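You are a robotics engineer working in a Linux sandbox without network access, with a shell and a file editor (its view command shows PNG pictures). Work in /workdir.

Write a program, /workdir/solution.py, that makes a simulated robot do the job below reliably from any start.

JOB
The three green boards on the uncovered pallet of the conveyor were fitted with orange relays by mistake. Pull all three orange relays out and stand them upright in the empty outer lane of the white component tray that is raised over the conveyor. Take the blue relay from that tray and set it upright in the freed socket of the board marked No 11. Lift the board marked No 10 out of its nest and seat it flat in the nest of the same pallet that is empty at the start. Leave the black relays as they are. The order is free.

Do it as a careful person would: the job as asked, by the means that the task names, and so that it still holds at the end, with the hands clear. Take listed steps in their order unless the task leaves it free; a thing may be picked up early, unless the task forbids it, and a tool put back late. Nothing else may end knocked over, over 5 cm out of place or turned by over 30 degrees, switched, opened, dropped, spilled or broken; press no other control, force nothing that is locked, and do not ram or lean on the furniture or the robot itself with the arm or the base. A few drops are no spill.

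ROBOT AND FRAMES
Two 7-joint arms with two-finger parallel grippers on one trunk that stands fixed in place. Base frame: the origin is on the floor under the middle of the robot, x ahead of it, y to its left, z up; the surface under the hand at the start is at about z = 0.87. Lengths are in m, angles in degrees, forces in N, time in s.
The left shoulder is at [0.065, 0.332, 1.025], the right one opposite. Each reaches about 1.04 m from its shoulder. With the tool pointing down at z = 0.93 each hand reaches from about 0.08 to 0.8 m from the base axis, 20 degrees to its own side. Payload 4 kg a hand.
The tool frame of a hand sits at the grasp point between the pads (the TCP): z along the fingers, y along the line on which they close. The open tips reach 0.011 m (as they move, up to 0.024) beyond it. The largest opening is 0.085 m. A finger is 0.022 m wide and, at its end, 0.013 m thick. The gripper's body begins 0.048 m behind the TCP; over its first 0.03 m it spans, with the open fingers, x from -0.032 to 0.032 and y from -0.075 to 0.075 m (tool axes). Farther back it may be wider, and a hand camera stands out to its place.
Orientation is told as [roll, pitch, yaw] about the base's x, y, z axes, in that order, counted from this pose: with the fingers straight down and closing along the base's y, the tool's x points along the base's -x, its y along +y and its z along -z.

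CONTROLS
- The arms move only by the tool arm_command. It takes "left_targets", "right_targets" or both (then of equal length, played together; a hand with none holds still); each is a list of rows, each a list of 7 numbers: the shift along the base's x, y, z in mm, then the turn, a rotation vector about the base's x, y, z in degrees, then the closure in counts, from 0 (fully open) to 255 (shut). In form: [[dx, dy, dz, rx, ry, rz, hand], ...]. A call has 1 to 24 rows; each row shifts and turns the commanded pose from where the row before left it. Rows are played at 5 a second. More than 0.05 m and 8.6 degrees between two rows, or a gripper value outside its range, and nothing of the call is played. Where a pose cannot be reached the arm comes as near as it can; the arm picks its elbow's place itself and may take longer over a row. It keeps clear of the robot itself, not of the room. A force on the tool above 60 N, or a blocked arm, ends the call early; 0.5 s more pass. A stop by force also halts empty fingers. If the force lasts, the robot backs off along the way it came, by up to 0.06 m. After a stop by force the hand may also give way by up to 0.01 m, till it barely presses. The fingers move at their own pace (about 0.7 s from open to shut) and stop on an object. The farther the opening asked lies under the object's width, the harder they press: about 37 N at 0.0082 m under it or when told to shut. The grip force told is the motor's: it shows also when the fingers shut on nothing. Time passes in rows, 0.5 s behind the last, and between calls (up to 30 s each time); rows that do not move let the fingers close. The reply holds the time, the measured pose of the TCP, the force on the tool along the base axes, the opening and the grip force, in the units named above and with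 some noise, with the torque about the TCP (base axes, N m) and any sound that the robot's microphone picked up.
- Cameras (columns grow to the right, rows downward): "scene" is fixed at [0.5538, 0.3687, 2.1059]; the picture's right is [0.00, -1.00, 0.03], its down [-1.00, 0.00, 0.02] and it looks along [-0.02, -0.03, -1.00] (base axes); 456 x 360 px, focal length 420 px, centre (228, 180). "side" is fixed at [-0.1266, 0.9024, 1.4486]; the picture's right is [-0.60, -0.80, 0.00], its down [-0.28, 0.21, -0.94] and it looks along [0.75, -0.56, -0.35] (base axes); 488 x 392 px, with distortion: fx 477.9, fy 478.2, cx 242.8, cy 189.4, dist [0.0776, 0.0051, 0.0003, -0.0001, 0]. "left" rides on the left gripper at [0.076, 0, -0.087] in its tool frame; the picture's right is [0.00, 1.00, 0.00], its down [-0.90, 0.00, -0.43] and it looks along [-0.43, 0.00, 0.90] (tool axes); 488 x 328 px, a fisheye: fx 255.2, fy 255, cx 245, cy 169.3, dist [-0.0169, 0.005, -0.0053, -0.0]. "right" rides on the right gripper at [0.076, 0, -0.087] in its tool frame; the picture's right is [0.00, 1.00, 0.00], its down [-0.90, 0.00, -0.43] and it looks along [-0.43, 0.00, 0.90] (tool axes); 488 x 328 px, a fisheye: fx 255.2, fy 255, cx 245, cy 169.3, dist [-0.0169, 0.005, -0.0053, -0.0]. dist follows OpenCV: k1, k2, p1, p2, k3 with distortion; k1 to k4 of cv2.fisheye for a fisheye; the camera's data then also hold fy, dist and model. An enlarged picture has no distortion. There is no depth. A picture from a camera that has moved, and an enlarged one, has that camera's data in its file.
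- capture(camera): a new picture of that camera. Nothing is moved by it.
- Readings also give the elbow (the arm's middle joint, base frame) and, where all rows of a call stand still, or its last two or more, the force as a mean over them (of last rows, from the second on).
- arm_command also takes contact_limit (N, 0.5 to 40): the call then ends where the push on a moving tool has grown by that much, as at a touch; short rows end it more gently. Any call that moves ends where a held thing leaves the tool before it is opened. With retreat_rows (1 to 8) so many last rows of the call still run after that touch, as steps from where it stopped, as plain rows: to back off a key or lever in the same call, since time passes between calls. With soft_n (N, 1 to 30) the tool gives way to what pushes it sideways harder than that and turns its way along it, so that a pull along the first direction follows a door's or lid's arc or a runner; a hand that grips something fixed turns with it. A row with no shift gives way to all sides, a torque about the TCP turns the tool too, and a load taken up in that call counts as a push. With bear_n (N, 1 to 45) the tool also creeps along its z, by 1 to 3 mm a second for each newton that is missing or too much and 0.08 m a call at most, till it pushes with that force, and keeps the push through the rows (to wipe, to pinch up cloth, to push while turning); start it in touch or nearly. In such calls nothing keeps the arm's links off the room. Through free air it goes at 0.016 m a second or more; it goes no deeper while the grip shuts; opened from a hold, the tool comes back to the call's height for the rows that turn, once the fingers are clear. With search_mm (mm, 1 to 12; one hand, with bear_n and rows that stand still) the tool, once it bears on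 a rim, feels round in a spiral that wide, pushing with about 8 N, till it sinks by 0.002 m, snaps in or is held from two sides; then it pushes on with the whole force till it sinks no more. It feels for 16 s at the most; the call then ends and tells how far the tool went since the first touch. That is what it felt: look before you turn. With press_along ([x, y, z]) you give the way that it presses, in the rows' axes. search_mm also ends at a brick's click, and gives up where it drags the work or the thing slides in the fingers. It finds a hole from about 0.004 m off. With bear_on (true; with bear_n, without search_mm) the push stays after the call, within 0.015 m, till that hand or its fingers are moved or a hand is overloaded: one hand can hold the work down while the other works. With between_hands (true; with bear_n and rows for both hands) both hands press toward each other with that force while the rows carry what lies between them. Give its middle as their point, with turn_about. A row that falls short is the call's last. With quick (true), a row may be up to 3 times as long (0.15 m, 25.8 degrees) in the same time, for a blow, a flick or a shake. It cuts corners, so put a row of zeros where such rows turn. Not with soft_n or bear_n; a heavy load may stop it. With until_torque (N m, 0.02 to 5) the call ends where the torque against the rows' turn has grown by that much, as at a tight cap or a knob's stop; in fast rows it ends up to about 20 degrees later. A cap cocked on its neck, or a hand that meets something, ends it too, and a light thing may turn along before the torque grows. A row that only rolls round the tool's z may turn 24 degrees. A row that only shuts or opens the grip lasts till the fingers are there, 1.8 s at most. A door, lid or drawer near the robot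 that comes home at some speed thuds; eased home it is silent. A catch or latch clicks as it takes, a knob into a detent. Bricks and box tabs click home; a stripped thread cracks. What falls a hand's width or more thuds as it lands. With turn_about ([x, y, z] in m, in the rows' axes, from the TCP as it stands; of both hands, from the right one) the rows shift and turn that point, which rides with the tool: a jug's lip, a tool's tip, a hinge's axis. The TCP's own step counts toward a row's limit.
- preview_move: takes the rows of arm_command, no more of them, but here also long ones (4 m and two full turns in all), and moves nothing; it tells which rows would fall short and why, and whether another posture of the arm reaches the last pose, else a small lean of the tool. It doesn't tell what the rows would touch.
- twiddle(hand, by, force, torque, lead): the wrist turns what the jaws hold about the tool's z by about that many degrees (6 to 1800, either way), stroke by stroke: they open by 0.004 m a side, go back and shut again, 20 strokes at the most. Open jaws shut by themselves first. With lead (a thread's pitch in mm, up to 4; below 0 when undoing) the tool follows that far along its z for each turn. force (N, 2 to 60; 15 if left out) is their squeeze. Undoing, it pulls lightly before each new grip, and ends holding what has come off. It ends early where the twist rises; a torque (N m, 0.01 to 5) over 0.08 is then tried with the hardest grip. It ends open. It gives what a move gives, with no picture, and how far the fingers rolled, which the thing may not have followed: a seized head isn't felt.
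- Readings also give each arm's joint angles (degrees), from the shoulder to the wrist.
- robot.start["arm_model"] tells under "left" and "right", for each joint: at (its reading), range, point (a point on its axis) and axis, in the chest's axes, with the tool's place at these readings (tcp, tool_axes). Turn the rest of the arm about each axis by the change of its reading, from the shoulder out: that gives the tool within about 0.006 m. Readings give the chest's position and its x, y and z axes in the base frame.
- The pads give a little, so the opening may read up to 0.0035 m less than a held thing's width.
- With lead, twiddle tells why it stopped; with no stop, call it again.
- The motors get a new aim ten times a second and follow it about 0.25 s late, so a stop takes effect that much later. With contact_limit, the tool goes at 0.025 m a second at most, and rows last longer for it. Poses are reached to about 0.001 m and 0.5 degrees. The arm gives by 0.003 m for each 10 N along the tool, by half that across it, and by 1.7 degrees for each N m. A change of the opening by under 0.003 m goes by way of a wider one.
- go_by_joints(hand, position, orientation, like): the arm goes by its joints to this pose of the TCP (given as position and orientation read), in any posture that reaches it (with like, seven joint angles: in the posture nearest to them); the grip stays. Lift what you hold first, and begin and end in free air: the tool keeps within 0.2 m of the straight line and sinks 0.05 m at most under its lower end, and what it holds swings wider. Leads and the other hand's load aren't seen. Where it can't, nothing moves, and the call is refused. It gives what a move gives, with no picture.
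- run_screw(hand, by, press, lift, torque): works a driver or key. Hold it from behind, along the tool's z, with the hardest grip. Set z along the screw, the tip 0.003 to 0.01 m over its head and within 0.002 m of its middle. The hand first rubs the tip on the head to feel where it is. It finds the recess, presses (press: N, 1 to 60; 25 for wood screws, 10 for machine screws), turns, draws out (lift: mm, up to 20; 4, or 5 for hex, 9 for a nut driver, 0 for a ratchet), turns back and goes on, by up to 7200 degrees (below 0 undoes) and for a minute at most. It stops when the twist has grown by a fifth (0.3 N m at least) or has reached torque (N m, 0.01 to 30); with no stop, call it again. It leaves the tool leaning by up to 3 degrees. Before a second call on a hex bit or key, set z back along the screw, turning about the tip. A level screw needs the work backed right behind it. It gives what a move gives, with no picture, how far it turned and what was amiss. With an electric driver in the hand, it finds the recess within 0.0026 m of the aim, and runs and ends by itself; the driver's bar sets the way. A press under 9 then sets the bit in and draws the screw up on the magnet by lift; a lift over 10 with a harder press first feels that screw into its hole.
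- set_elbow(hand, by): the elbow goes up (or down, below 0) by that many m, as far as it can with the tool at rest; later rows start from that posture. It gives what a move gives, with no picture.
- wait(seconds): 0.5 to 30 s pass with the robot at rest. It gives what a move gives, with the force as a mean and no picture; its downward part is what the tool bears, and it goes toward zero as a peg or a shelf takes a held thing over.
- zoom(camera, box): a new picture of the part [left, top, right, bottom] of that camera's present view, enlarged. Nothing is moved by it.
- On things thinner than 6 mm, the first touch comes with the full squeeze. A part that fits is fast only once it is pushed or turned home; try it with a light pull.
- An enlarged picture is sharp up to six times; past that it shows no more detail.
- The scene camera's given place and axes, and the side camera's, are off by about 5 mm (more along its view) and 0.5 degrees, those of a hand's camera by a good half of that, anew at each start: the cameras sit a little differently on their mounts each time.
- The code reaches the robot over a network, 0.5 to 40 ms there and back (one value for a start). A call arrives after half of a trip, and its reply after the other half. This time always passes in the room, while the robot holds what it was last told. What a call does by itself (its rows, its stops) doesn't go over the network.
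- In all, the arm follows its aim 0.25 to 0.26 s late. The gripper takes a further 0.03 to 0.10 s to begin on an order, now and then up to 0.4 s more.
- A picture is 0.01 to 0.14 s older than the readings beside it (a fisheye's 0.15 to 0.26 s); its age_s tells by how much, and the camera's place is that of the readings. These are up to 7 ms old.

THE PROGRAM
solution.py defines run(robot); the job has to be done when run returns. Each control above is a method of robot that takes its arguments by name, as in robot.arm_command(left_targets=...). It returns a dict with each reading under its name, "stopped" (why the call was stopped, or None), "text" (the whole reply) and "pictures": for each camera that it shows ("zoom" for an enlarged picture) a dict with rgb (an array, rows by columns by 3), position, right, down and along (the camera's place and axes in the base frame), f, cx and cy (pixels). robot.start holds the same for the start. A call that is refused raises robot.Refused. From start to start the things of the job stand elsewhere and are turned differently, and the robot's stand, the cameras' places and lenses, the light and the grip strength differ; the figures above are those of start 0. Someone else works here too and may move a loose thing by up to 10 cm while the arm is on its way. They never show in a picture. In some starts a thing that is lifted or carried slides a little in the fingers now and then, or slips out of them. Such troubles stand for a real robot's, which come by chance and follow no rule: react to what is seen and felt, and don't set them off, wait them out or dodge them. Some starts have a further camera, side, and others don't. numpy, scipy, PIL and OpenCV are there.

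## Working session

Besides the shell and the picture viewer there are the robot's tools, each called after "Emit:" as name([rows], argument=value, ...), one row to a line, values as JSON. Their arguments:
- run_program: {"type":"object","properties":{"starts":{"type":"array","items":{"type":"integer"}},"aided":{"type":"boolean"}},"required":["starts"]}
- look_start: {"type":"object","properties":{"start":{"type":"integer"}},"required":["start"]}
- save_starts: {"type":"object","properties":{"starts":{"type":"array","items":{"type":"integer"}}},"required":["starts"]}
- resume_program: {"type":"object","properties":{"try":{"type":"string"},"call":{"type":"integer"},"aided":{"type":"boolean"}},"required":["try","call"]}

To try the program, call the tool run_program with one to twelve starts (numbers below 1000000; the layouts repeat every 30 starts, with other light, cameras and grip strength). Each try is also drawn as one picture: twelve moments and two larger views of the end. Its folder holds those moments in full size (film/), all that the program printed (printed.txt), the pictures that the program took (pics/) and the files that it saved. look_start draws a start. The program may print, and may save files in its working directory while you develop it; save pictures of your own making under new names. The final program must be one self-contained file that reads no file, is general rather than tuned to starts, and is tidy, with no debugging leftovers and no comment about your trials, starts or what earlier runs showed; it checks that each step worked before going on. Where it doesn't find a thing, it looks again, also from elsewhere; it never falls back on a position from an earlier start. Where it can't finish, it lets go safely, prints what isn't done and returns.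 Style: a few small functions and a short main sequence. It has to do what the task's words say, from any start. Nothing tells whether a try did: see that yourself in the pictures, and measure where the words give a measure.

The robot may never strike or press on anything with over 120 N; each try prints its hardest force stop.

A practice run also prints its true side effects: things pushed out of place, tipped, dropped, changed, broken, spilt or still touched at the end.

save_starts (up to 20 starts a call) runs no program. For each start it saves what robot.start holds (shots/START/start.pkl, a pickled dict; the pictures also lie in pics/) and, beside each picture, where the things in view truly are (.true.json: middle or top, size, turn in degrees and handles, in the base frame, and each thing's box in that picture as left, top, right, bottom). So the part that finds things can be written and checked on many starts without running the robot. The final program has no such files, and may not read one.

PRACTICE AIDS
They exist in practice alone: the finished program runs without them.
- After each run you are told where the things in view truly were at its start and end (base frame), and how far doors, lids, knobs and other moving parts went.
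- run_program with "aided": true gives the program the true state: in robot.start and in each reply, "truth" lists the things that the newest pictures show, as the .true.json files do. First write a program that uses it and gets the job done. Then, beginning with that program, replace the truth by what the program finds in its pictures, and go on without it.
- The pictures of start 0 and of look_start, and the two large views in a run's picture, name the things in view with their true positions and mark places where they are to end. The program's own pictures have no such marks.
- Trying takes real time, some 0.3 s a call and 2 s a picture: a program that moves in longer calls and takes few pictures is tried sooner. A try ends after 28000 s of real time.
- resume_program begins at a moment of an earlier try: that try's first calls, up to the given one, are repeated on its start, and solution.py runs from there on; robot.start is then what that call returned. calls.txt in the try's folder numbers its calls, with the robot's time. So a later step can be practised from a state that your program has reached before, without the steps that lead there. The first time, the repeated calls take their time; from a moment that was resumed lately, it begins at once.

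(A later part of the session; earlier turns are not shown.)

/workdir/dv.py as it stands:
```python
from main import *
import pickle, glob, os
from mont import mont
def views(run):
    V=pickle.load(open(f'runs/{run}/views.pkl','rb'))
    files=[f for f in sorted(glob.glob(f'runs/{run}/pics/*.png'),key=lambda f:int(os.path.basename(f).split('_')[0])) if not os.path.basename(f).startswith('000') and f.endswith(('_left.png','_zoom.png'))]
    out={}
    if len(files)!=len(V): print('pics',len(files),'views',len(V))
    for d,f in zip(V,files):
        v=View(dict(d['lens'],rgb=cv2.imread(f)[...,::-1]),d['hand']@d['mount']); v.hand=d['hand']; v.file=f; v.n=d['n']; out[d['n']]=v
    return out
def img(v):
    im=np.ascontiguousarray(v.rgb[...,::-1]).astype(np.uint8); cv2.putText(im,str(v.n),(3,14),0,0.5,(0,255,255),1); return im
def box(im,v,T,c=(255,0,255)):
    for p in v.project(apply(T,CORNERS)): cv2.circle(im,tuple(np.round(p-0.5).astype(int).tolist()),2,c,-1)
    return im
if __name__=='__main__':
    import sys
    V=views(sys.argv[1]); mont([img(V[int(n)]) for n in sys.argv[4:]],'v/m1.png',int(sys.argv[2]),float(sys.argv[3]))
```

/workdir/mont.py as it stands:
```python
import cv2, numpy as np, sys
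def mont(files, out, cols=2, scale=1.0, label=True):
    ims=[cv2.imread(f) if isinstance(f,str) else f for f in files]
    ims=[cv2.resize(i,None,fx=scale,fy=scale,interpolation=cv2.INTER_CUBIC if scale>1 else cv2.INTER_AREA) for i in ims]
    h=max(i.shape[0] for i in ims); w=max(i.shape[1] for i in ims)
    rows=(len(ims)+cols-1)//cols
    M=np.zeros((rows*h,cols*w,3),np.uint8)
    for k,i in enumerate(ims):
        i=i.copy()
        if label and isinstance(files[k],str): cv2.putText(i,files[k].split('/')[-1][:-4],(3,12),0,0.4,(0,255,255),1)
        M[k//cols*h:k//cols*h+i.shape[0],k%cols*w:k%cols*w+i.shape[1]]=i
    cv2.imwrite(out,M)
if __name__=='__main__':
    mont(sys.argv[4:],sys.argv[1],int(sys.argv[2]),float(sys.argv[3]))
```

Emit:
run_program(starts=[0,1,2,3,4,5], aided=true)

```text
start 0: the program ran to its end; ended at 385 s after 389 calls; force stops 0; side effects: blue relay tipped; picture: runs/012_start0/film.png
truly, at the start (base frame, m): relay middle [0.524, 0.3, 0.948], turned -90.0 degrees; third lane of the cell component tray top [0.631, 0.635, 1.064], turned -90.0 degrees; relay middle [0.674, 0.3, 0.948], turned -90.0 degrees; relay middle [0.524, 0.113, 0.948], turned -90.0 degrees; relay middle [0.551, 0.747, 1.079], turned -90.0 degrees; relay socket of board No 11 top [0.674, 0.3, 0.933], turned -90.0 degrees; circuit board middle [0.522, 0.061, 0.941], turned -90.0 degrees; back right nest of pallet 3 top [0.672, 0.061, 0.931], turned -90.0 degrees; main switch middle [0.295, -0.335, 0.79], turned to 90.0 degrees (shut 0.0, open 90.0); emergency stop cover middle [0.291, 0.244, 0.903], turned to -0.0 degrees (shut 0.0, open 135.0); conveyor direction switch middle [0.292, 0.323, 0.885], turned to 0.0 degrees (shut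 -45.0, open 45.0); conveyor emergency stop middle [0.292, 0.244, 0.897], slid to 0.0 (shut 0.0, open 0.007); conveyor key switch middle [0.292, 0.287, 0.885], turned to 0.0 degrees (shut 0.0, open 90.0); conveyor start button middle [0.292, 0.36, 0.875], slid to -0.0 (shut 0.0, open 0.004); conveyor stop button middle [0.292, 0.398, 0.875], slid to -0.0 (shut 0.0, open 0.004); circuit board middle [0.522, 0.248, 0.941], turned -90.0 degrees
truly, at the end (base frame, m): relay middle [0.674, 0.631, 1.079], turned -88.0 degrees; third lane of the cell component tray top [0.631, 0.635, 1.064], turned -90.0 degrees; relay middle [0.611, 0.628, 1.079], turned -86.0 degrees; relay middle [0.544, 0.626, 1.079], turned -89.0 degrees; relay middle [0.57, 0.659, 1.099], turned -91.0 degrees; relay socket of board No 11 top [0.674, 0.3, 0.933], turned -90.0 degrees; circuit board middle [0.673, 0.062, 0.941], turned -90.0 degrees; back right nest of pallet 3 top [0.673, 0.061, 0.931], turned -90.0 degrees; circuit board middle [0.522, 0.248, 0.941], turned -90.0 degrees; board pallet middle [0.598, 0.162, 0.945], turned -90.0 degrees; circuit board middle [0.672, 0.248, 0.941], turned -90.0 degrees; main switch middle [0.295, -0.335, 0.79], turned to 90.0 degrees (shut 0.0, open 90.0); emergency stop cover middle [0.291, 0.244, 0.903], turned to -0.0 degrees (shut 0.0, open 135.0); conveyor emergency stop middle [0.292, 0.244, 0.897], slid to 0.0 (shut 0.0, open 0.007); conveyor key switch middle [0.292, 0.287, 0.885], turned to 0.0 degrees (shut 0.0, open 90.0); conveyor direction switch middle [0.292, 0.323, 0.885], turned to 0.0 degrees (shut -45.0, open 45.0)
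truly, parts that move: main switch turns from 0 (shut) to 90 (open) degrees: 90 at the start, 90 to 90 on the way, 90 at the end; emergency stop cover turns from 0 (shut) to 135 (open) degrees: -0 at the start, -0 to -0 on the way, -0 at the end; conveyor direction switch turns from -45 (shut) to 45 (open) degrees: 0 at the start, 0 to 0 on the way, 0 at the end; conveyor emergency stop slides from 0 (shut) to 7 (open) mm: 0 at the start, 0 to 0 on the way, 0 at the end; conveyor key switch turns from 0 (shut) to 90 (open) degrees: 0 at the start, 0 to 0 on the way, 0 at the end; conveyor start button slides from 0 (shut) to 4 (open) mm: -0 at the start, -0 to -0 on the way, -0 at the end; conveyor stop button slides from 0 (shut) to 4 (open) mm: -0 at the start, -0 to -0 on the way, -0 at the end
Could not place the blue relay at [0.55 0.75]: stopped in row 10 (left hand): the held thing left the tool; the commanded pose is now the measured one
Could not place the blue relay at [0.57 0.67]: the blue relay is not where it was
Could not place the blue relay at [0.57 0.67]: the blue relay is not where it was
Could not place the blue relay at [0.57 0.67]: the blue relay is not where it was
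Could not place the blue relay at [0.57 0.66]: the blue relay is not where it was
Not done: place the blue relay at [0.57 0.67]

start 1: the program ran to its end; ended at 247 s after 219 calls; force stops 0; side effects: none; picture: runs/012_start1/film.png
truly, at the start (base frame, m): relay middle [0.524, 0.3, 0.948], turned -90.0 degrees; third lane of the cell component tray top [0.631, 0.602, 1.064], turned -90.0 degrees; relay middle [0.674, 0.3, 0.948], turned -90.0 degrees; relay middle [0.524, 0.113, 0.948], turned -90.0 degrees; relay middle [0.551, 0.714, 1.079], turned -90.0 degrees; relay socket of board No 11 top [0.674, 0.3, 0.933], turned -90.0 degrees; circuit board middle [0.522, 0.061, 0.941], turned -90.0 degrees; back right nest of pallet 3 top [0.672, 0.061, 0.931], turned -90.0 degrees; main switch middle [0.295, -0.335, 0.79], turned to 90.0 degrees (shut 0.0, open 90.0); emergency stop cover middle [0.291, 0.244, 0.903], turned to -0.0 degrees (shut 0.0, open 135.0); conveyor direction switch middle [0.292, 0.323, 0.885], turned to 0.0 degrees (shut -45.0, open 45.0); conveyor emergency stop middle [0.292, 0.244, 0.897], slid to 0.0 (shut 0.0, open 0.007); conveyor key switch middle [0.292, 0.287, 0.885], turned to 0.0 degrees (shut 0.0, open 90.0); conveyor start button middle [0.292, 0.36, 0.875], slid to -0.0 (shut 0.0, open 0.004); conveyor stop button middle [0.292, 0.398, 0.875], slid to -0.0 (shut 0.0, open 0.004); circuit board middle [0.522, 0.248, 0.941], turned -90.0 degrees
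truly, at the end (base frame, m): relay middle [0.673, 0.6, 1.079], turned -90.0 degrees; third lane of the cell component tray top [0.631, 0.602, 1.064], turned -90.0 degrees; relay middle [0.609, 0.601, 1.079], turned -90.0 degrees; relay middle [0.543, 0.6, 1.079], turned -90.0 degrees; relay middle [0.675, 0.301, 0.948], turned -90.0 degrees; relay socket of board No 11 top [0.675, 0.3, 0.933], turned -90.0 degrees; circuit board middle [0.673, 0.062, 0.941], turned -90.0 degrees; back right nest of pallet 3 top [0.673, 0.061, 0.931], turned -90.0 degrees; circuit board middle [0.522, 0.248, 0.941], turned -90.0 degrees; board pallet middle [0.598, 0.162, 0.945], turned -90.0 degrees; circuit board middle [0.673, 0.248, 0.941], turned -90.0 degrees; main switch middle [0.295, -0.335, 0.79], turned to 90.0 degrees (shut 0.0, open 90.0); emergency stop cover middle [0.291, 0.244, 0.903], turned to -0.0 degrees (shut 0.0, open 135.0); conveyor emergency stop middle [0.292, 0.244, 0.897], slid to 0.0 (shut 0.0, open 0.007); conveyor key switch middle [0.292, 0.287, 0.885], turned to 0.0 degrees (shut 0.0, open 90.0); conveyor direction switch middle [0.292, 0.323, 0.885], turned to 0.0 degrees (shut -45.0, open 45.0)
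truly, parts that move: main switch turns from 0 (shut) to 90 (open) degrees: 90 at the start, 90 to 90 on the way, 90 at the end; emergency stop cover turns from 0 (shut) to 135 (open) degrees: -0 at the start, -0 to -0 on the way, -0 at the end; conveyor direction switch turns from -45 (shut) to 45 (open) degrees: 0 at the start, 0 to 0 on the way, 0 at the end; conveyor emergency stop slides from 0 (shut) to 7 (open) mm: 0 at the start, 0 to 0 on the way, 0 at the end; conveyor key switch turns from 0 (shut) to 90 (open) degrees: 0 at the start, 0 to 0 on the way, 0 at the end; conveyor start button slides from 0 (shut) to 4 (open) mm: -0 at the start, -0 to -0 on the way, -0 at the end; conveyor stop button slides from 0 (shut) to 4 (open) mm: -0 at the start, -0 to -0 on the way, -0 at the end

start 2: the program ran to its end; ended at 443 s after 448 calls; force stops 0; side effects: blue relay tipped; picture: runs/012_start2/film.png
truly, at the start (base frame, m): relay middle [0.474, 0.3, 0.948], turned -90.0 degrees; third lane of the cell component tray top [0.581, 0.601, 1.064], turned -90.0 degrees; relay middle [0.624, 0.3, 0.948], turned -90.0 degrees; relay middle [0.474, 0.113, 0.948], turned -90.0 degrees; relay middle [0.501, 0.713, 1.079], turned -90.0 degrees; relay socket of board No 11 top [0.624, 0.3, 0.933], turned -90.0 degrees; circuit board middle [0.472, 0.061, 0.941], turned -90.0 degrees; back right nest of pallet 3 top [0.622, 0.061, 0.931], turned -90.0 degrees; main switch middle [0.245, -0.335, 0.79], turned to 90.0 degrees (shut 0.0, open 90.0); relay middle [0.451, 0.776, 1.079], turned -91.0 degrees; conveyor stop button middle [0.242, 0.398, 0.875], slid to -0.0 (shut 0.0, open 0.004); circuit board middle [0.472, 0.602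, 0.941], turned -90.0 degrees; conveyor start button middle [0.242, 0.36, 0.875], slid to -0.0 (shut 0.0, open 0.004); conveyor direction switch middle [0.242, 0.323, 0.885], turned to 0.0 degrees (shut -45.0, open 45.0); cell component tray middle [0.581, 0.693, 1.071], turned -90.0 degrees; relay middle [0.502, 0.776, 1.079], turned -90.0 degrees
truly, at the end (base frame, m): relay middle [0.618, 0.599, 1.079], turned -90.0 degrees; third lane of the cell component tray top [0.581, 0.601, 1.064], turned -90.0 degrees; relay middle [0.553, 0.595, 1.079], turned -86.0 degrees; relay middle [0.485, 0.591, 1.079], turned -96.0 degrees; relay middle [0.515, 0.624, 1.1], turned -86.0 degrees; relay socket of board No 11 top [0.625, 0.3, 0.933], turned -90.0 degrees; circuit board middle [0.622, 0.062, 0.941], turned -90.0 degrees; back right nest of pallet 3 top [0.623, 0.061, 0.931], turned -90.0 degrees; circuit board middle [0.473, 0.247, 0.941], turned -90.0 degrees; circuit board middle [0.623, 0.248, 0.941], turned -90.0 degrees; board pallet middle [0.548, 0.162, 0.945], turned -90.0 degrees; main switch middle [0.245, -0.335, 0.79], turned to 90.0 degrees (shut 0.0, open 90.0); emergency stop cover middle [0.241, 0.244, 0.903], turned to -0.0 degrees (shut 0.0, open 135.0); conveyor emergency stop middle [0.242, 0.244, 0.897], slid to 0.0 (shut 0.0, open 0.007); conveyor key switch middle [0.242, 0.287, 0.885], turned to 0.0 degrees (shut 0.0, open 90.0); conveyor direction switch middle [0.242, 0.323, 0.885], turned to 0.0 degrees (shut -45.0, open 45.0)
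truly, parts that move: main switch turns from 0 (shut) to 90 (open) degrees: 90 at the start, 90 to 90 on the way, 90 at the end; conveyor stop button slides from 0 (shut) to 4 (open) mm: -0 at the start, -0 to -0 on the way, -0 at the end; conveyor start button slides from 0 (shut) to 4 (open) mm: -0 at the start, -0 to -0 on the way, -0 at the end; conveyor direction switch turns from -45 (shut) to 45 (open) degrees: 0 at the start, 0 to 0 on the way, 0 at the end; emergency stop cover turns from 0 (shut) to 135 (open) degrees: -0 at the start, -0 to -0 on the way, -0 at the end; conveyor emergency stop slides from 0 (shut) to 7 (open) mm: 0 at the start, 0 to 0 on the way, 0 at the end; conveyor key switch turns from 0 (shut) to 90 (open) degrees: 0 at the start, 0 to 0 on the way, 0 at the end
Could not place the blue relay at [0.5  0.71]: stopped in row 11 (left hand): the held thing left the tool; the commanded pose is now the measured one
Could not place the blue relay at [0.51 0.63]: the fingers touched something on the way down
Could not place the blue relay at [0.51 0.63]: the blue relay is not where it was
Could not place the blue relay at [0.51 0.63]: the fingers touched something on the way down
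Could not place the blue relay at [0.51 0.62]: the blue relay is not where it was
Could not place the blue relay at [0.51 0.62]: the blue relay is not where it was
Could not place the blue relay at [0.51 0.62]: the blue relay is not where it was
Not done: place the blue relay at [0.51 0.62]
Not done: seat board No 10 in the empty nest

start 3: the program ran to its end; ended at 46 s after 34 calls; force stops 0; side effects: none; picture: runs/012_start3/film.png
truly, at the start (base frame, m): relay middle [0.524, 0.35, 0.948], turned -90.0 degrees; third lane of the cell component tray top [0.631, 0.679, 1.064], turned -90.0 degrees; relay middle [0.674, 0.35, 0.948], turned -90.0 degrees; relay middle [0.524, 0.163, 0.948], turned -90.0 degrees; relay middle [0.551, 0.791, 1.079], turned -90.0 degrees; relay socket of board No 11 top [0.674, 0.35, 0.933], turned -90.0 degrees; circuit board middle [0.522, 0.111, 0.941], turned -90.0 degrees; back right nest of pallet 3 top [0.672, 0.111, 0.931], turned -90.0 degrees; emergency stop cover middle [0.291, 0.294, 0.903], turned to -0.0 degrees (shut 0.0, open 135.0); main switch middle [0.295, -0.285, 0.79], turned to 90.0 degrees (shut 0.0, open 90.0); conveyor emergency stop middle [0.292, 0.294, 0.897], slid to 0.0 (shut 0.0, open 0.007); conveyor key switch middle [0.292, 0.337, 0.885], turned to 0.0 degrees (shut 0.0, open 90.0); conveyor direction switch middle [0.292, 0.373, 0.885], turned to 0.0 degrees (shut -45.0, open 45.0); circuit board middle [0.522, 0.298, 0.941], turned -90.0 degrees; conveyor start button middle [0.292, 0.41, 0.875], slid to -0.0 (shut 0.0, open 0.004); conveyor stop button middle [0.292, 0.448, 0.875], slid to -0.0 (shut 0.0, open 0.004)
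truly, at the end (base frame, m): relay middle [0.524, 0.35, 0.948], turned -90.0 degrees; third lane of the cell component tray top [0.631, 0.679, 1.064], turned -90.0 degrees; relay middle [0.674, 0.35, 0.948], turned -90.0 degrees; relay middle [0.524, 0.163, 0.948], turned -90.0 degrees; relay middle [0.551, 0.791, 1.079], turned -90.0 degrees; relay socket of board No 11 top [0.674, 0.35, 0.933], turned -90.0 degrees; circuit board middle [0.522, 0.111, 0.941], turned -90.0 degrees; back right nest of pallet 3 top [0.672, 0.111, 0.931], turned -90.0 degrees; cell component tray middle [0.631, 0.771, 1.071], turned -90.0 degrees; relay middle [0.603, 0.854, 1.079], turned -90.0 degrees; relay middle [0.552, 0.854, 1.079], turned -90.0 degrees; relay middle [0.655, 0.854, 1.079], turned -90.0 degrees; relay middle [0.501, 0.854, 1.079], turned -91.0 degrees; relay middle [0.706, 0.854, 1.079], turned -90.0 degrees; relay middle [0.603, 0.922, 1.079], turned -89.0 degrees; relay middle [0.552, 0.922, 1.079], turned -90.0 degrees
truly, parts that move: emergency stop cover turns from 0 (shut) to 135 (open) degrees: -0 at the start, -0 to -0 on the way, -0 at the end; main switch turns from 0 (shut) to 90 (open) degrees: 90 at the start, 90 to 90 on the way, 90 at the end; conveyor emergency stop slides from 0 (shut) to 7 (open) mm: 0 at the start, 0 to 0 on the way, 0 at the end; conveyor key switch turns from 0 (shut) to 90 (open) degrees: 0 at the start, 0 to 0 on the way, 0 at the end; conveyor direction switch turns from -45 (shut) to 45 (open) degrees: 0 at the start, 0 to 0 on the way, 0 at the end; conveyor start button slides from 0 (shut) to 4 (open) mm: -0 at the start, -0 to -0 on the way, -0 at the end; conveyor stop button slides from 0 (shut) to 4 (open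) mm: -0 at the start, -0 to -0 on the way, -0 at the end
~~~~~~~^^
  File "solution.py", line 476, in count_relays
    self.hover(place @ pose(-0.02), 0.25)
    ~~~~~~~~~~^^^^^^^^^^^^^^^^^^^^^^^^^^^
  File "solution.py", line 389, in hover
    self.travel(pose(*T[:3, 3] + [0, 0, height] - apply(turned, self.hand.mount[:3, 3])) @ turned)
    ~~~~~~~~~~~^^^^^^^^^^^^^^^^^^^^^^^^^^^^^^^^^^^^^^^^^^^^^^^^^^^^^^^^^^^^^^^^^^^^^^^^^^^^^^^^^^^
  File "solution.py", line 384, in travel
    self.hand.move(*way)
    ~~~~~~~~~~~~~~^^^^^^
  File "solution.py", line 324, in move
    raise Trouble("a pose is out of reach")
<run_path>.Trouble: a pose is out of reach

start 4: the program ran to its end; ended at 40 s after 29 calls; force stops 0; side effects: none; picture: runs/012_start4/film.png
truly, at the start (base frame, m): relay middle [0.524, 0.3, 0.948], turned -90.0 degrees; third lane of the cell component tray top [0.631, 0.601, 1.064], turned -90.0 degrees; relay middle [0.674, 0.3, 0.948], turned -90.0 degrees; relay middle [0.524, 0.113, 0.948], turned -90.0 degrees; relay middle [0.551, 0.713, 1.079], turned -90.0 degrees; relay socket of board No 11 top [0.674, 0.3, 0.933], turned -90.0 degrees; circuit board middle [0.522, 0.061, 0.941], turned -90.0 degrees; back right nest of pallet 3 top [0.672, 0.061, 0.931], turned -90.0 degrees; main switch middle [0.295, -0.335, 0.79], turned to 90.0 degrees (shut 0.0, open 90.0); emergency stop cover middle [0.291, 0.244, 0.903], turned to -0.0 degrees (shut 0.0, open 135.0); conveyor emergency stop middle [0.292, 0.244, 0.897], slid to 0.0 (shut 0.0, open 0.007); conveyor key switch middle [0.292, 0.287, 0.885], turned to 0.0 degrees (shut 0.0, open 90.0); conveyor direction switch middle [0.292, 0.323, 0.885], turned to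 0.0 degrees (shut -45.0, open 45.0); conveyor start button middle [0.292, 0.36, 0.875], slid to -0.0 (shut 0.0, open 0.004); conveyor stop button middle [0.292, 0.398, 0.875], slid to -0.0 (shut 0.0, open 0.004); circuit board middle [0.522, 0.248, 0.941], turned -90.0 degrees
truly, at the end (base frame, m): relay middle [0.524, 0.3, 0.948], turned -90.0 degrees; third lane of the cell component tray top [0.631, 0.601, 1.064], turned -90.0 degrees; relay middle [0.674, 0.3, 0.948], turned -90.0 degrees; relay middle [0.524, 0.113, 0.948], turned -90.0 degrees; relay middle [0.551, 0.713, 1.079], turned -90.0 degrees; relay socket of board No 11 top [0.674, 0.3, 0.933], turned -90.0 degrees; circuit board middle [0.522, 0.061, 0.941], turned -90.0 degrees; back right nest of pallet 3 top [0.672, 0.061, 0.931], turned -90.0 degrees; board pallet middle [0.597, 0.162, 0.945], turned -90.0 degrees; circuit board middle [0.522, 0.248, 0.941], turned -90.0 degrees; circuit board middle [0.672, 0.248, 0.941], turned -90.0 degrees; emergency stop cover middle [0.291, 0.244, 0.903], turned to -0.0 degrees (shut 0.0, open 135.0); conveyor emergency stop middle [0.292, 0.244, 0.897], slid to 0.0 (shut 0.0, open 0.007); conveyor key switch middle [0.292, 0.287, 0.885], turned to 0.0 degrees (shut 0.0, open 90.0); main switch middle [0.295, -0.335, 0.79], turned to 90.0 degrees (shut 0.0, open 90.0); conveyor direction switch middle [0.292, 0.323, 0.885], turned to 0.0 degrees (shut -45.0, open 45.0)
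truly, parts that move: main switch turns from 0 (shut) to 90 (open) degrees: 90 at the start, 90 to 90 on the way, 90 at the end; emergency stop cover turns from 0 (shut) to 135 (open) degrees: -0 at the start, -0 to -0 on the way, -0 at the end; conveyor emergency stop slides from 0 (shut) to 7 (open) mm: 0 at the start, 0 to 0 on the way, 0 at the end; conveyor key switch turns from 0 (shut) to 90 (open) degrees: 0 at the start, 0 to 0 on the way, 0 at the end; conveyor direction switch turns from -45 (shut) to 45 (open) degrees: 0 at the start, 0 to 0 on the way, 0 at the end; conveyor start button slides from 0 (shut) to 4 (open) mm: -0 at the start, -0 to -0 on the way, -0 at the end; conveyor stop button slides from 0 (shut) to 4 (open) mm: -0 at the start, -0 to -0 on the way, -0 at the end
Traceback (most recent call last):
  File "solution.py", line 687, in run
    try: _run(_Spy(robot))
         ~~~~^^^^^^^^^^^^^
  File "solution.py", line 615, in run
    cell.survey()
    ~~~~~~~~~~~^^
  File "solution.py", line 403, in survey
    self.measure_pallet()
    ~~~~~~~~~~~~~~~~~~~^^
  File "solution.py", line 437, in measure_pallet
    raise Trouble("the labels No 10 and No 11 could not be read")
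<run_path>.Trouble: the labels No 10 and No 11 could not be read

start 5: the program ran to its end; ended at 255 s after 238 calls; force stops 0; side effects: none; picture: runs/012_start5/film.png
truly, at the start (base frame, m): relay middle [0.524, 0.3, 0.948], turned -90.0 degrees; third lane of the cell component tray top [0.634, 0.617, 1.064], turned -90.0 degrees; relay middle [0.674, 0.3, 0.948], turned -90.0 degrees; relay middle [0.524, 0.113, 0.948], turned -90.0 degrees; relay middle [0.555, 0.73, 1.079], turned -90.0 degrees; relay socket of board No 11 top [0.674, 0.3, 0.933], turned -90.0 degrees; circuit board middle [0.522, 0.061, 0.941], turned -90.0 degrees; back right nest of pallet 3 top [0.672, 0.061, 0.931], turned -90.0 degrees; main switch middle [0.295, -0.335, 0.79], turned to 90.0 degrees (shut 0.0, open 90.0); conveyor direction switch middle [0.292, 0.323, 0.885], turned to 0.0 degrees (shut -45.0, open 45.0); emergency stop cover middle [0.291, 0.244, 0.903], turned to -0.0 degrees (shut 0.0, open 135.0); conveyor stop button middle [0.292, 0.398, 0.875], slid to -0.0 (shut 0.0, open 0.004); conveyor start button middle [0.292, 0.36, 0.875], slid to -0.0 (shut 0.0, open 0.004); conveyor key switch middle [0.292, 0.287, 0.885], turned to 0.0 degrees (shut 0.0, open 90.0); conveyor emergency stop middle [0.292, 0.244, 0.897], slid to 0.0 (shut 0.0, open 0.007); circuit board middle [0.522, 0.248, 0.941], turned -90.0 degrees
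truly, at the end (base frame, m): relay middle [0.677, 0.616, 1.079], turned -90.0 degrees; third lane of the cell component tray top [0.634, 0.617, 1.064], turned -90.0 degrees; relay middle [0.611, 0.614, 1.079], turned -90.0 degrees; relay middle [0.547, 0.616, 1.079], turned -90.0 degrees; relay middle [0.674, 0.3, 0.948], turned -90.0 degrees; relay socket of board No 11 top [0.675, 0.3, 0.933], turned -90.0 degrees; circuit board middle [0.672, 0.061, 0.941], turned -90.0 degrees; back right nest of pallet 3 top [0.673, 0.061, 0.931], turned -90.0 degrees; circuit board middle [0.522, 0.247, 0.941], turned -90.0 degrees; board pallet middle [0.598, 0.162, 0.945], turned -90.0 degrees; circuit board middle [0.673, 0.248, 0.941], turned -90.0 degrees; main switch middle [0.295, -0.335, 0.79], turned to 90.0 degrees (shut 0.0, open 90.0); emergency stop cover middle [0.291, 0.244, 0.903], turned to -0.0 degrees (shut 0.0, open 135.0); conveyor emergency stop middle [0.292, 0.244, 0.897], slid to 0.0 (shut 0.0, open 0.007); conveyor key switch middle [0.292, 0.287, 0.885], turned to 0.0 degrees (shut 0.0, open 90.0); conveyor direction switch middle [0.292, 0.323, 0.885], turned to 0.0 degrees (shut -45.0, open 45.0)
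truly, parts that move: main switch turns from 0 (shut) to 90 (open) degrees: 90 at the start, 90 to 90 on the way, 90 at the end; conveyor direction switch turns from -45 (shut) to 45 (open) degrees: 0 at the start, 0 to 0 on the way, 0 at the end; emergency stop cover turns from 0 (shut) to 135 (open) degrees: -0 at the start, -0 to -0 on the way, -0 at the end; conveyor stop button slides from 0 (shut) to 4 (open) mm: -0 at the start, -0 to -0 on the way, -0 at the end; conveyor start button slides from 0 (shut) to 4 (open) mm: -0 at the start, -0 to -0 on the way, -0 at the end; conveyor key switch turns from 0 (shut) to 90 (open) degrees: 0 at the start, 0 to 0 on the way, 0 at the end; conveyor emergency stop slides from 0 (shut) to 7 (open) mm: 0 at the start, 0 to 0 on the way, 0 at the end
```

```bash
cd /workdir && for s in 0 2; do echo == $s; grep -B9 -A3 'left the tool' runs/012_start$s/log.txt | cut -c1-200; done; grep -E 'read_label|calib' runs/012_start4/log.txt; tail -22 runs/012_start3/log.txt | head -5 | cut -c1-330; python3 - <<'E'
from dv import *
V=views('012_start4'); ks=sorted(V)[-3:]
ims=[img(V[k]) for k in ks]
V=views('012_start0'); ims+=[img(V[k]) for k in sorted(V) if 'zoom' in V[k].file][-12:-11]
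mont(ims,'v/m1.png',4,0.7)
E
```

```text
== 0
  * fit_relay [view155, blue] -> <550.8 747.0 1079.1 | r0.2 l0.0 y0.1>
  * locate_relay [, blue, <553.2 747.1 1079.0 | r0.0 l-0.0 y0.2>] -> <550.8 747.0 1079.1 | r0.2 l0.0 y0.1>
  * is_home [, blue, <550.8 747.0 1079.1 | r0.2 l0.0 y0.1>] -> False
156 arm 173.0 [0.5434, 0.7458, 1.1485] [-0.1, 29.8, 179.9] F [0.1, -0.5, 0.2] w 0.0846 q [-36, 33, 34, 54, -44, 84, 63] 
158 arm 175.1 [0.5432, 0.7473, 1.1339] [-0.1, 29.8, 179.9] F [0.0, -0.7, -0.7] w 0.0464 q [-36, 33, 34, 57, -44, 82, 64] 
159 arm 177.0 [0.5443, 0.7471, 1.0984] [-0.1, 29.8, 179.9] F [-0.8, -0.9, 0.0] w 0.0464 q [-35, 33, 33, 63, -45, 76, 68] 
  * take [, <543.8 746.9 1099.1 | r0.2 l30.0 y-0.0>, 0.047, 0.032] -> None
161 arm 179.4 [0.5427, 0.7463, 1.1228] [-0.1, 29.8, 179.9] F [-0.4, -0.7, -0.4] w 0.0319 q [-35, 32, 33, 59, -44, 80, 65] 
      truth 161 [('relay', 550, 746, 1103, -90, 0)]
162 arm 181.9 [0.5777, 0.5692, 1.1646] [-0.1, 29.8, 179.7] F [0.9, -0.4, 0.9] w 0.0 q [-10, 18, 34, 73, -31, 70, 47] stopped in row 10 (left hand): the held thing left the tool; the commanded pose is 
      truth 162 [('relay', 611, 628, 1079, -86, 0), ('relay', 544, 626, 1079, -89, 0), ('relay', 570, 659, 1099, -91, 40)]
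164 arm 184.3 [0.5764, 0.5718, 1.2138] [-0.2, 29.8, 180.0] F [-0.3, -0.2, -0.1] w 0.0471 q [-12, 18, 34, 63, -31, 79, 43] 
      truth 164 [('relay', 674, 631, 1079, -88, 0)]
== 2
  * locate_relay [, blue, <502.9 713.8 1079.0 | r0.0 l-0.0 y0.0>] -> <500.9 713.2 1079.0 | r0.0 l-0.1 y-0.1>
  * is_home [, blue, <500.9 713.2 1079.0 | r0.0 l-0.1 y-0.1>] -> False
150 arm 167.2 [0.4958, 0.7137, 1.1501] [0.1, 30.1, 180.0] F [0.6, -0.8, -0.2] w 0.0849 q [-33, 24, 36, 68, -42, 80, 68] 
152 arm 169.2 [0.4931, 0.7128, 1.1346] [0.1, 30.1, 180.0] F [-0.6, -0.3, 0.4] w 0.0471 q [-33, 24, 36, 71, -42, 78, 69] 
154 arm 171.9 [0.4949, 0.7129, 1.0992] [0.1, 30.1, 180.0] F [1.0, 0.4, 0.0] w 0.0471 q [-32, 25, 34, 76, -43, 72, 72] 
      truth 155 [('relay', 501, 713, 1079, -90, 0)]
  * take [, <493.9 713.2 1099.1 | r0.0 l29.9 y-0.1>, 0.047, 0.032] -> None
156 arm 174.4 [0.4944, 0.712, 1.1245] [0.1, 30.1, 180.0] F [0.3, -0.2, -0.3] w 0.032 q [-32, 24, 37, 73, -42, 76, 70] 
      truth 156 [('relay', 500, 712, 1104, -90, 0)]
157 arm 176.9 [0.5413, 0.5219, 1.1651] [0.2, 30.2, 179.7] F [0.3, -2.6, 0.2] w 0.0001 q [-6, 9, 31, 83, -24, 65, 41] stopped in row 11 (left hand): the held thing left the tool; the commanded pose is 
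      truth 157 [('relay', 552, 597, 1079, -88, 0), ('relay', 486, 595, 1079, -95, 0), ('relay', 515, 629, 1101, -87, 52)]
159 arm 179.4 [0.5408, 0.5258, 1.2142] [0.0, 30.0, 180.0] F [-0.2, 0.2, -0.3] w 0.0472 q [-6, 10, 32, 74, -23, 74, 38] 
160 arm 181.7 [0.536, 0.7142, 1.1937] [0.1, 29.9, -179.6] F [0.4, -0.2, 0.1] w 0.0472 q [-35, 28, 32, 52, -41, 87, 58] 
  * calibrate [] -> [<523.1 247.9 933.4 | r0.0 l-0.0 y-0.3>, <672.5 247.3 933.4 | r0.0 l-0.0 y-0.2>, <522.5 61.7 933.4 | r0.0 l-0.0 y-0.2>]
  * calibrate [] -> [<523.1 247.9 933.4 | r0.0 l-0.0 y-0.3>, <672.5 247.3 933.4 | r0.0 l-0.0 y-0.2>, <522.5 61.7 933.4 | r0.0 l-0.0 y-0.2>]
  * read_label [view23] -> None
  * read_label [view26] -> 10
  * read_label [view29] -> 10
         ~~~~^^^^^^^^^^^^^
  File "solution.py", line 617, in run
    jobs = cell.open_jobs()
  File "solution.py", line 650, in w
    try: r = fn(*a, **k)
```

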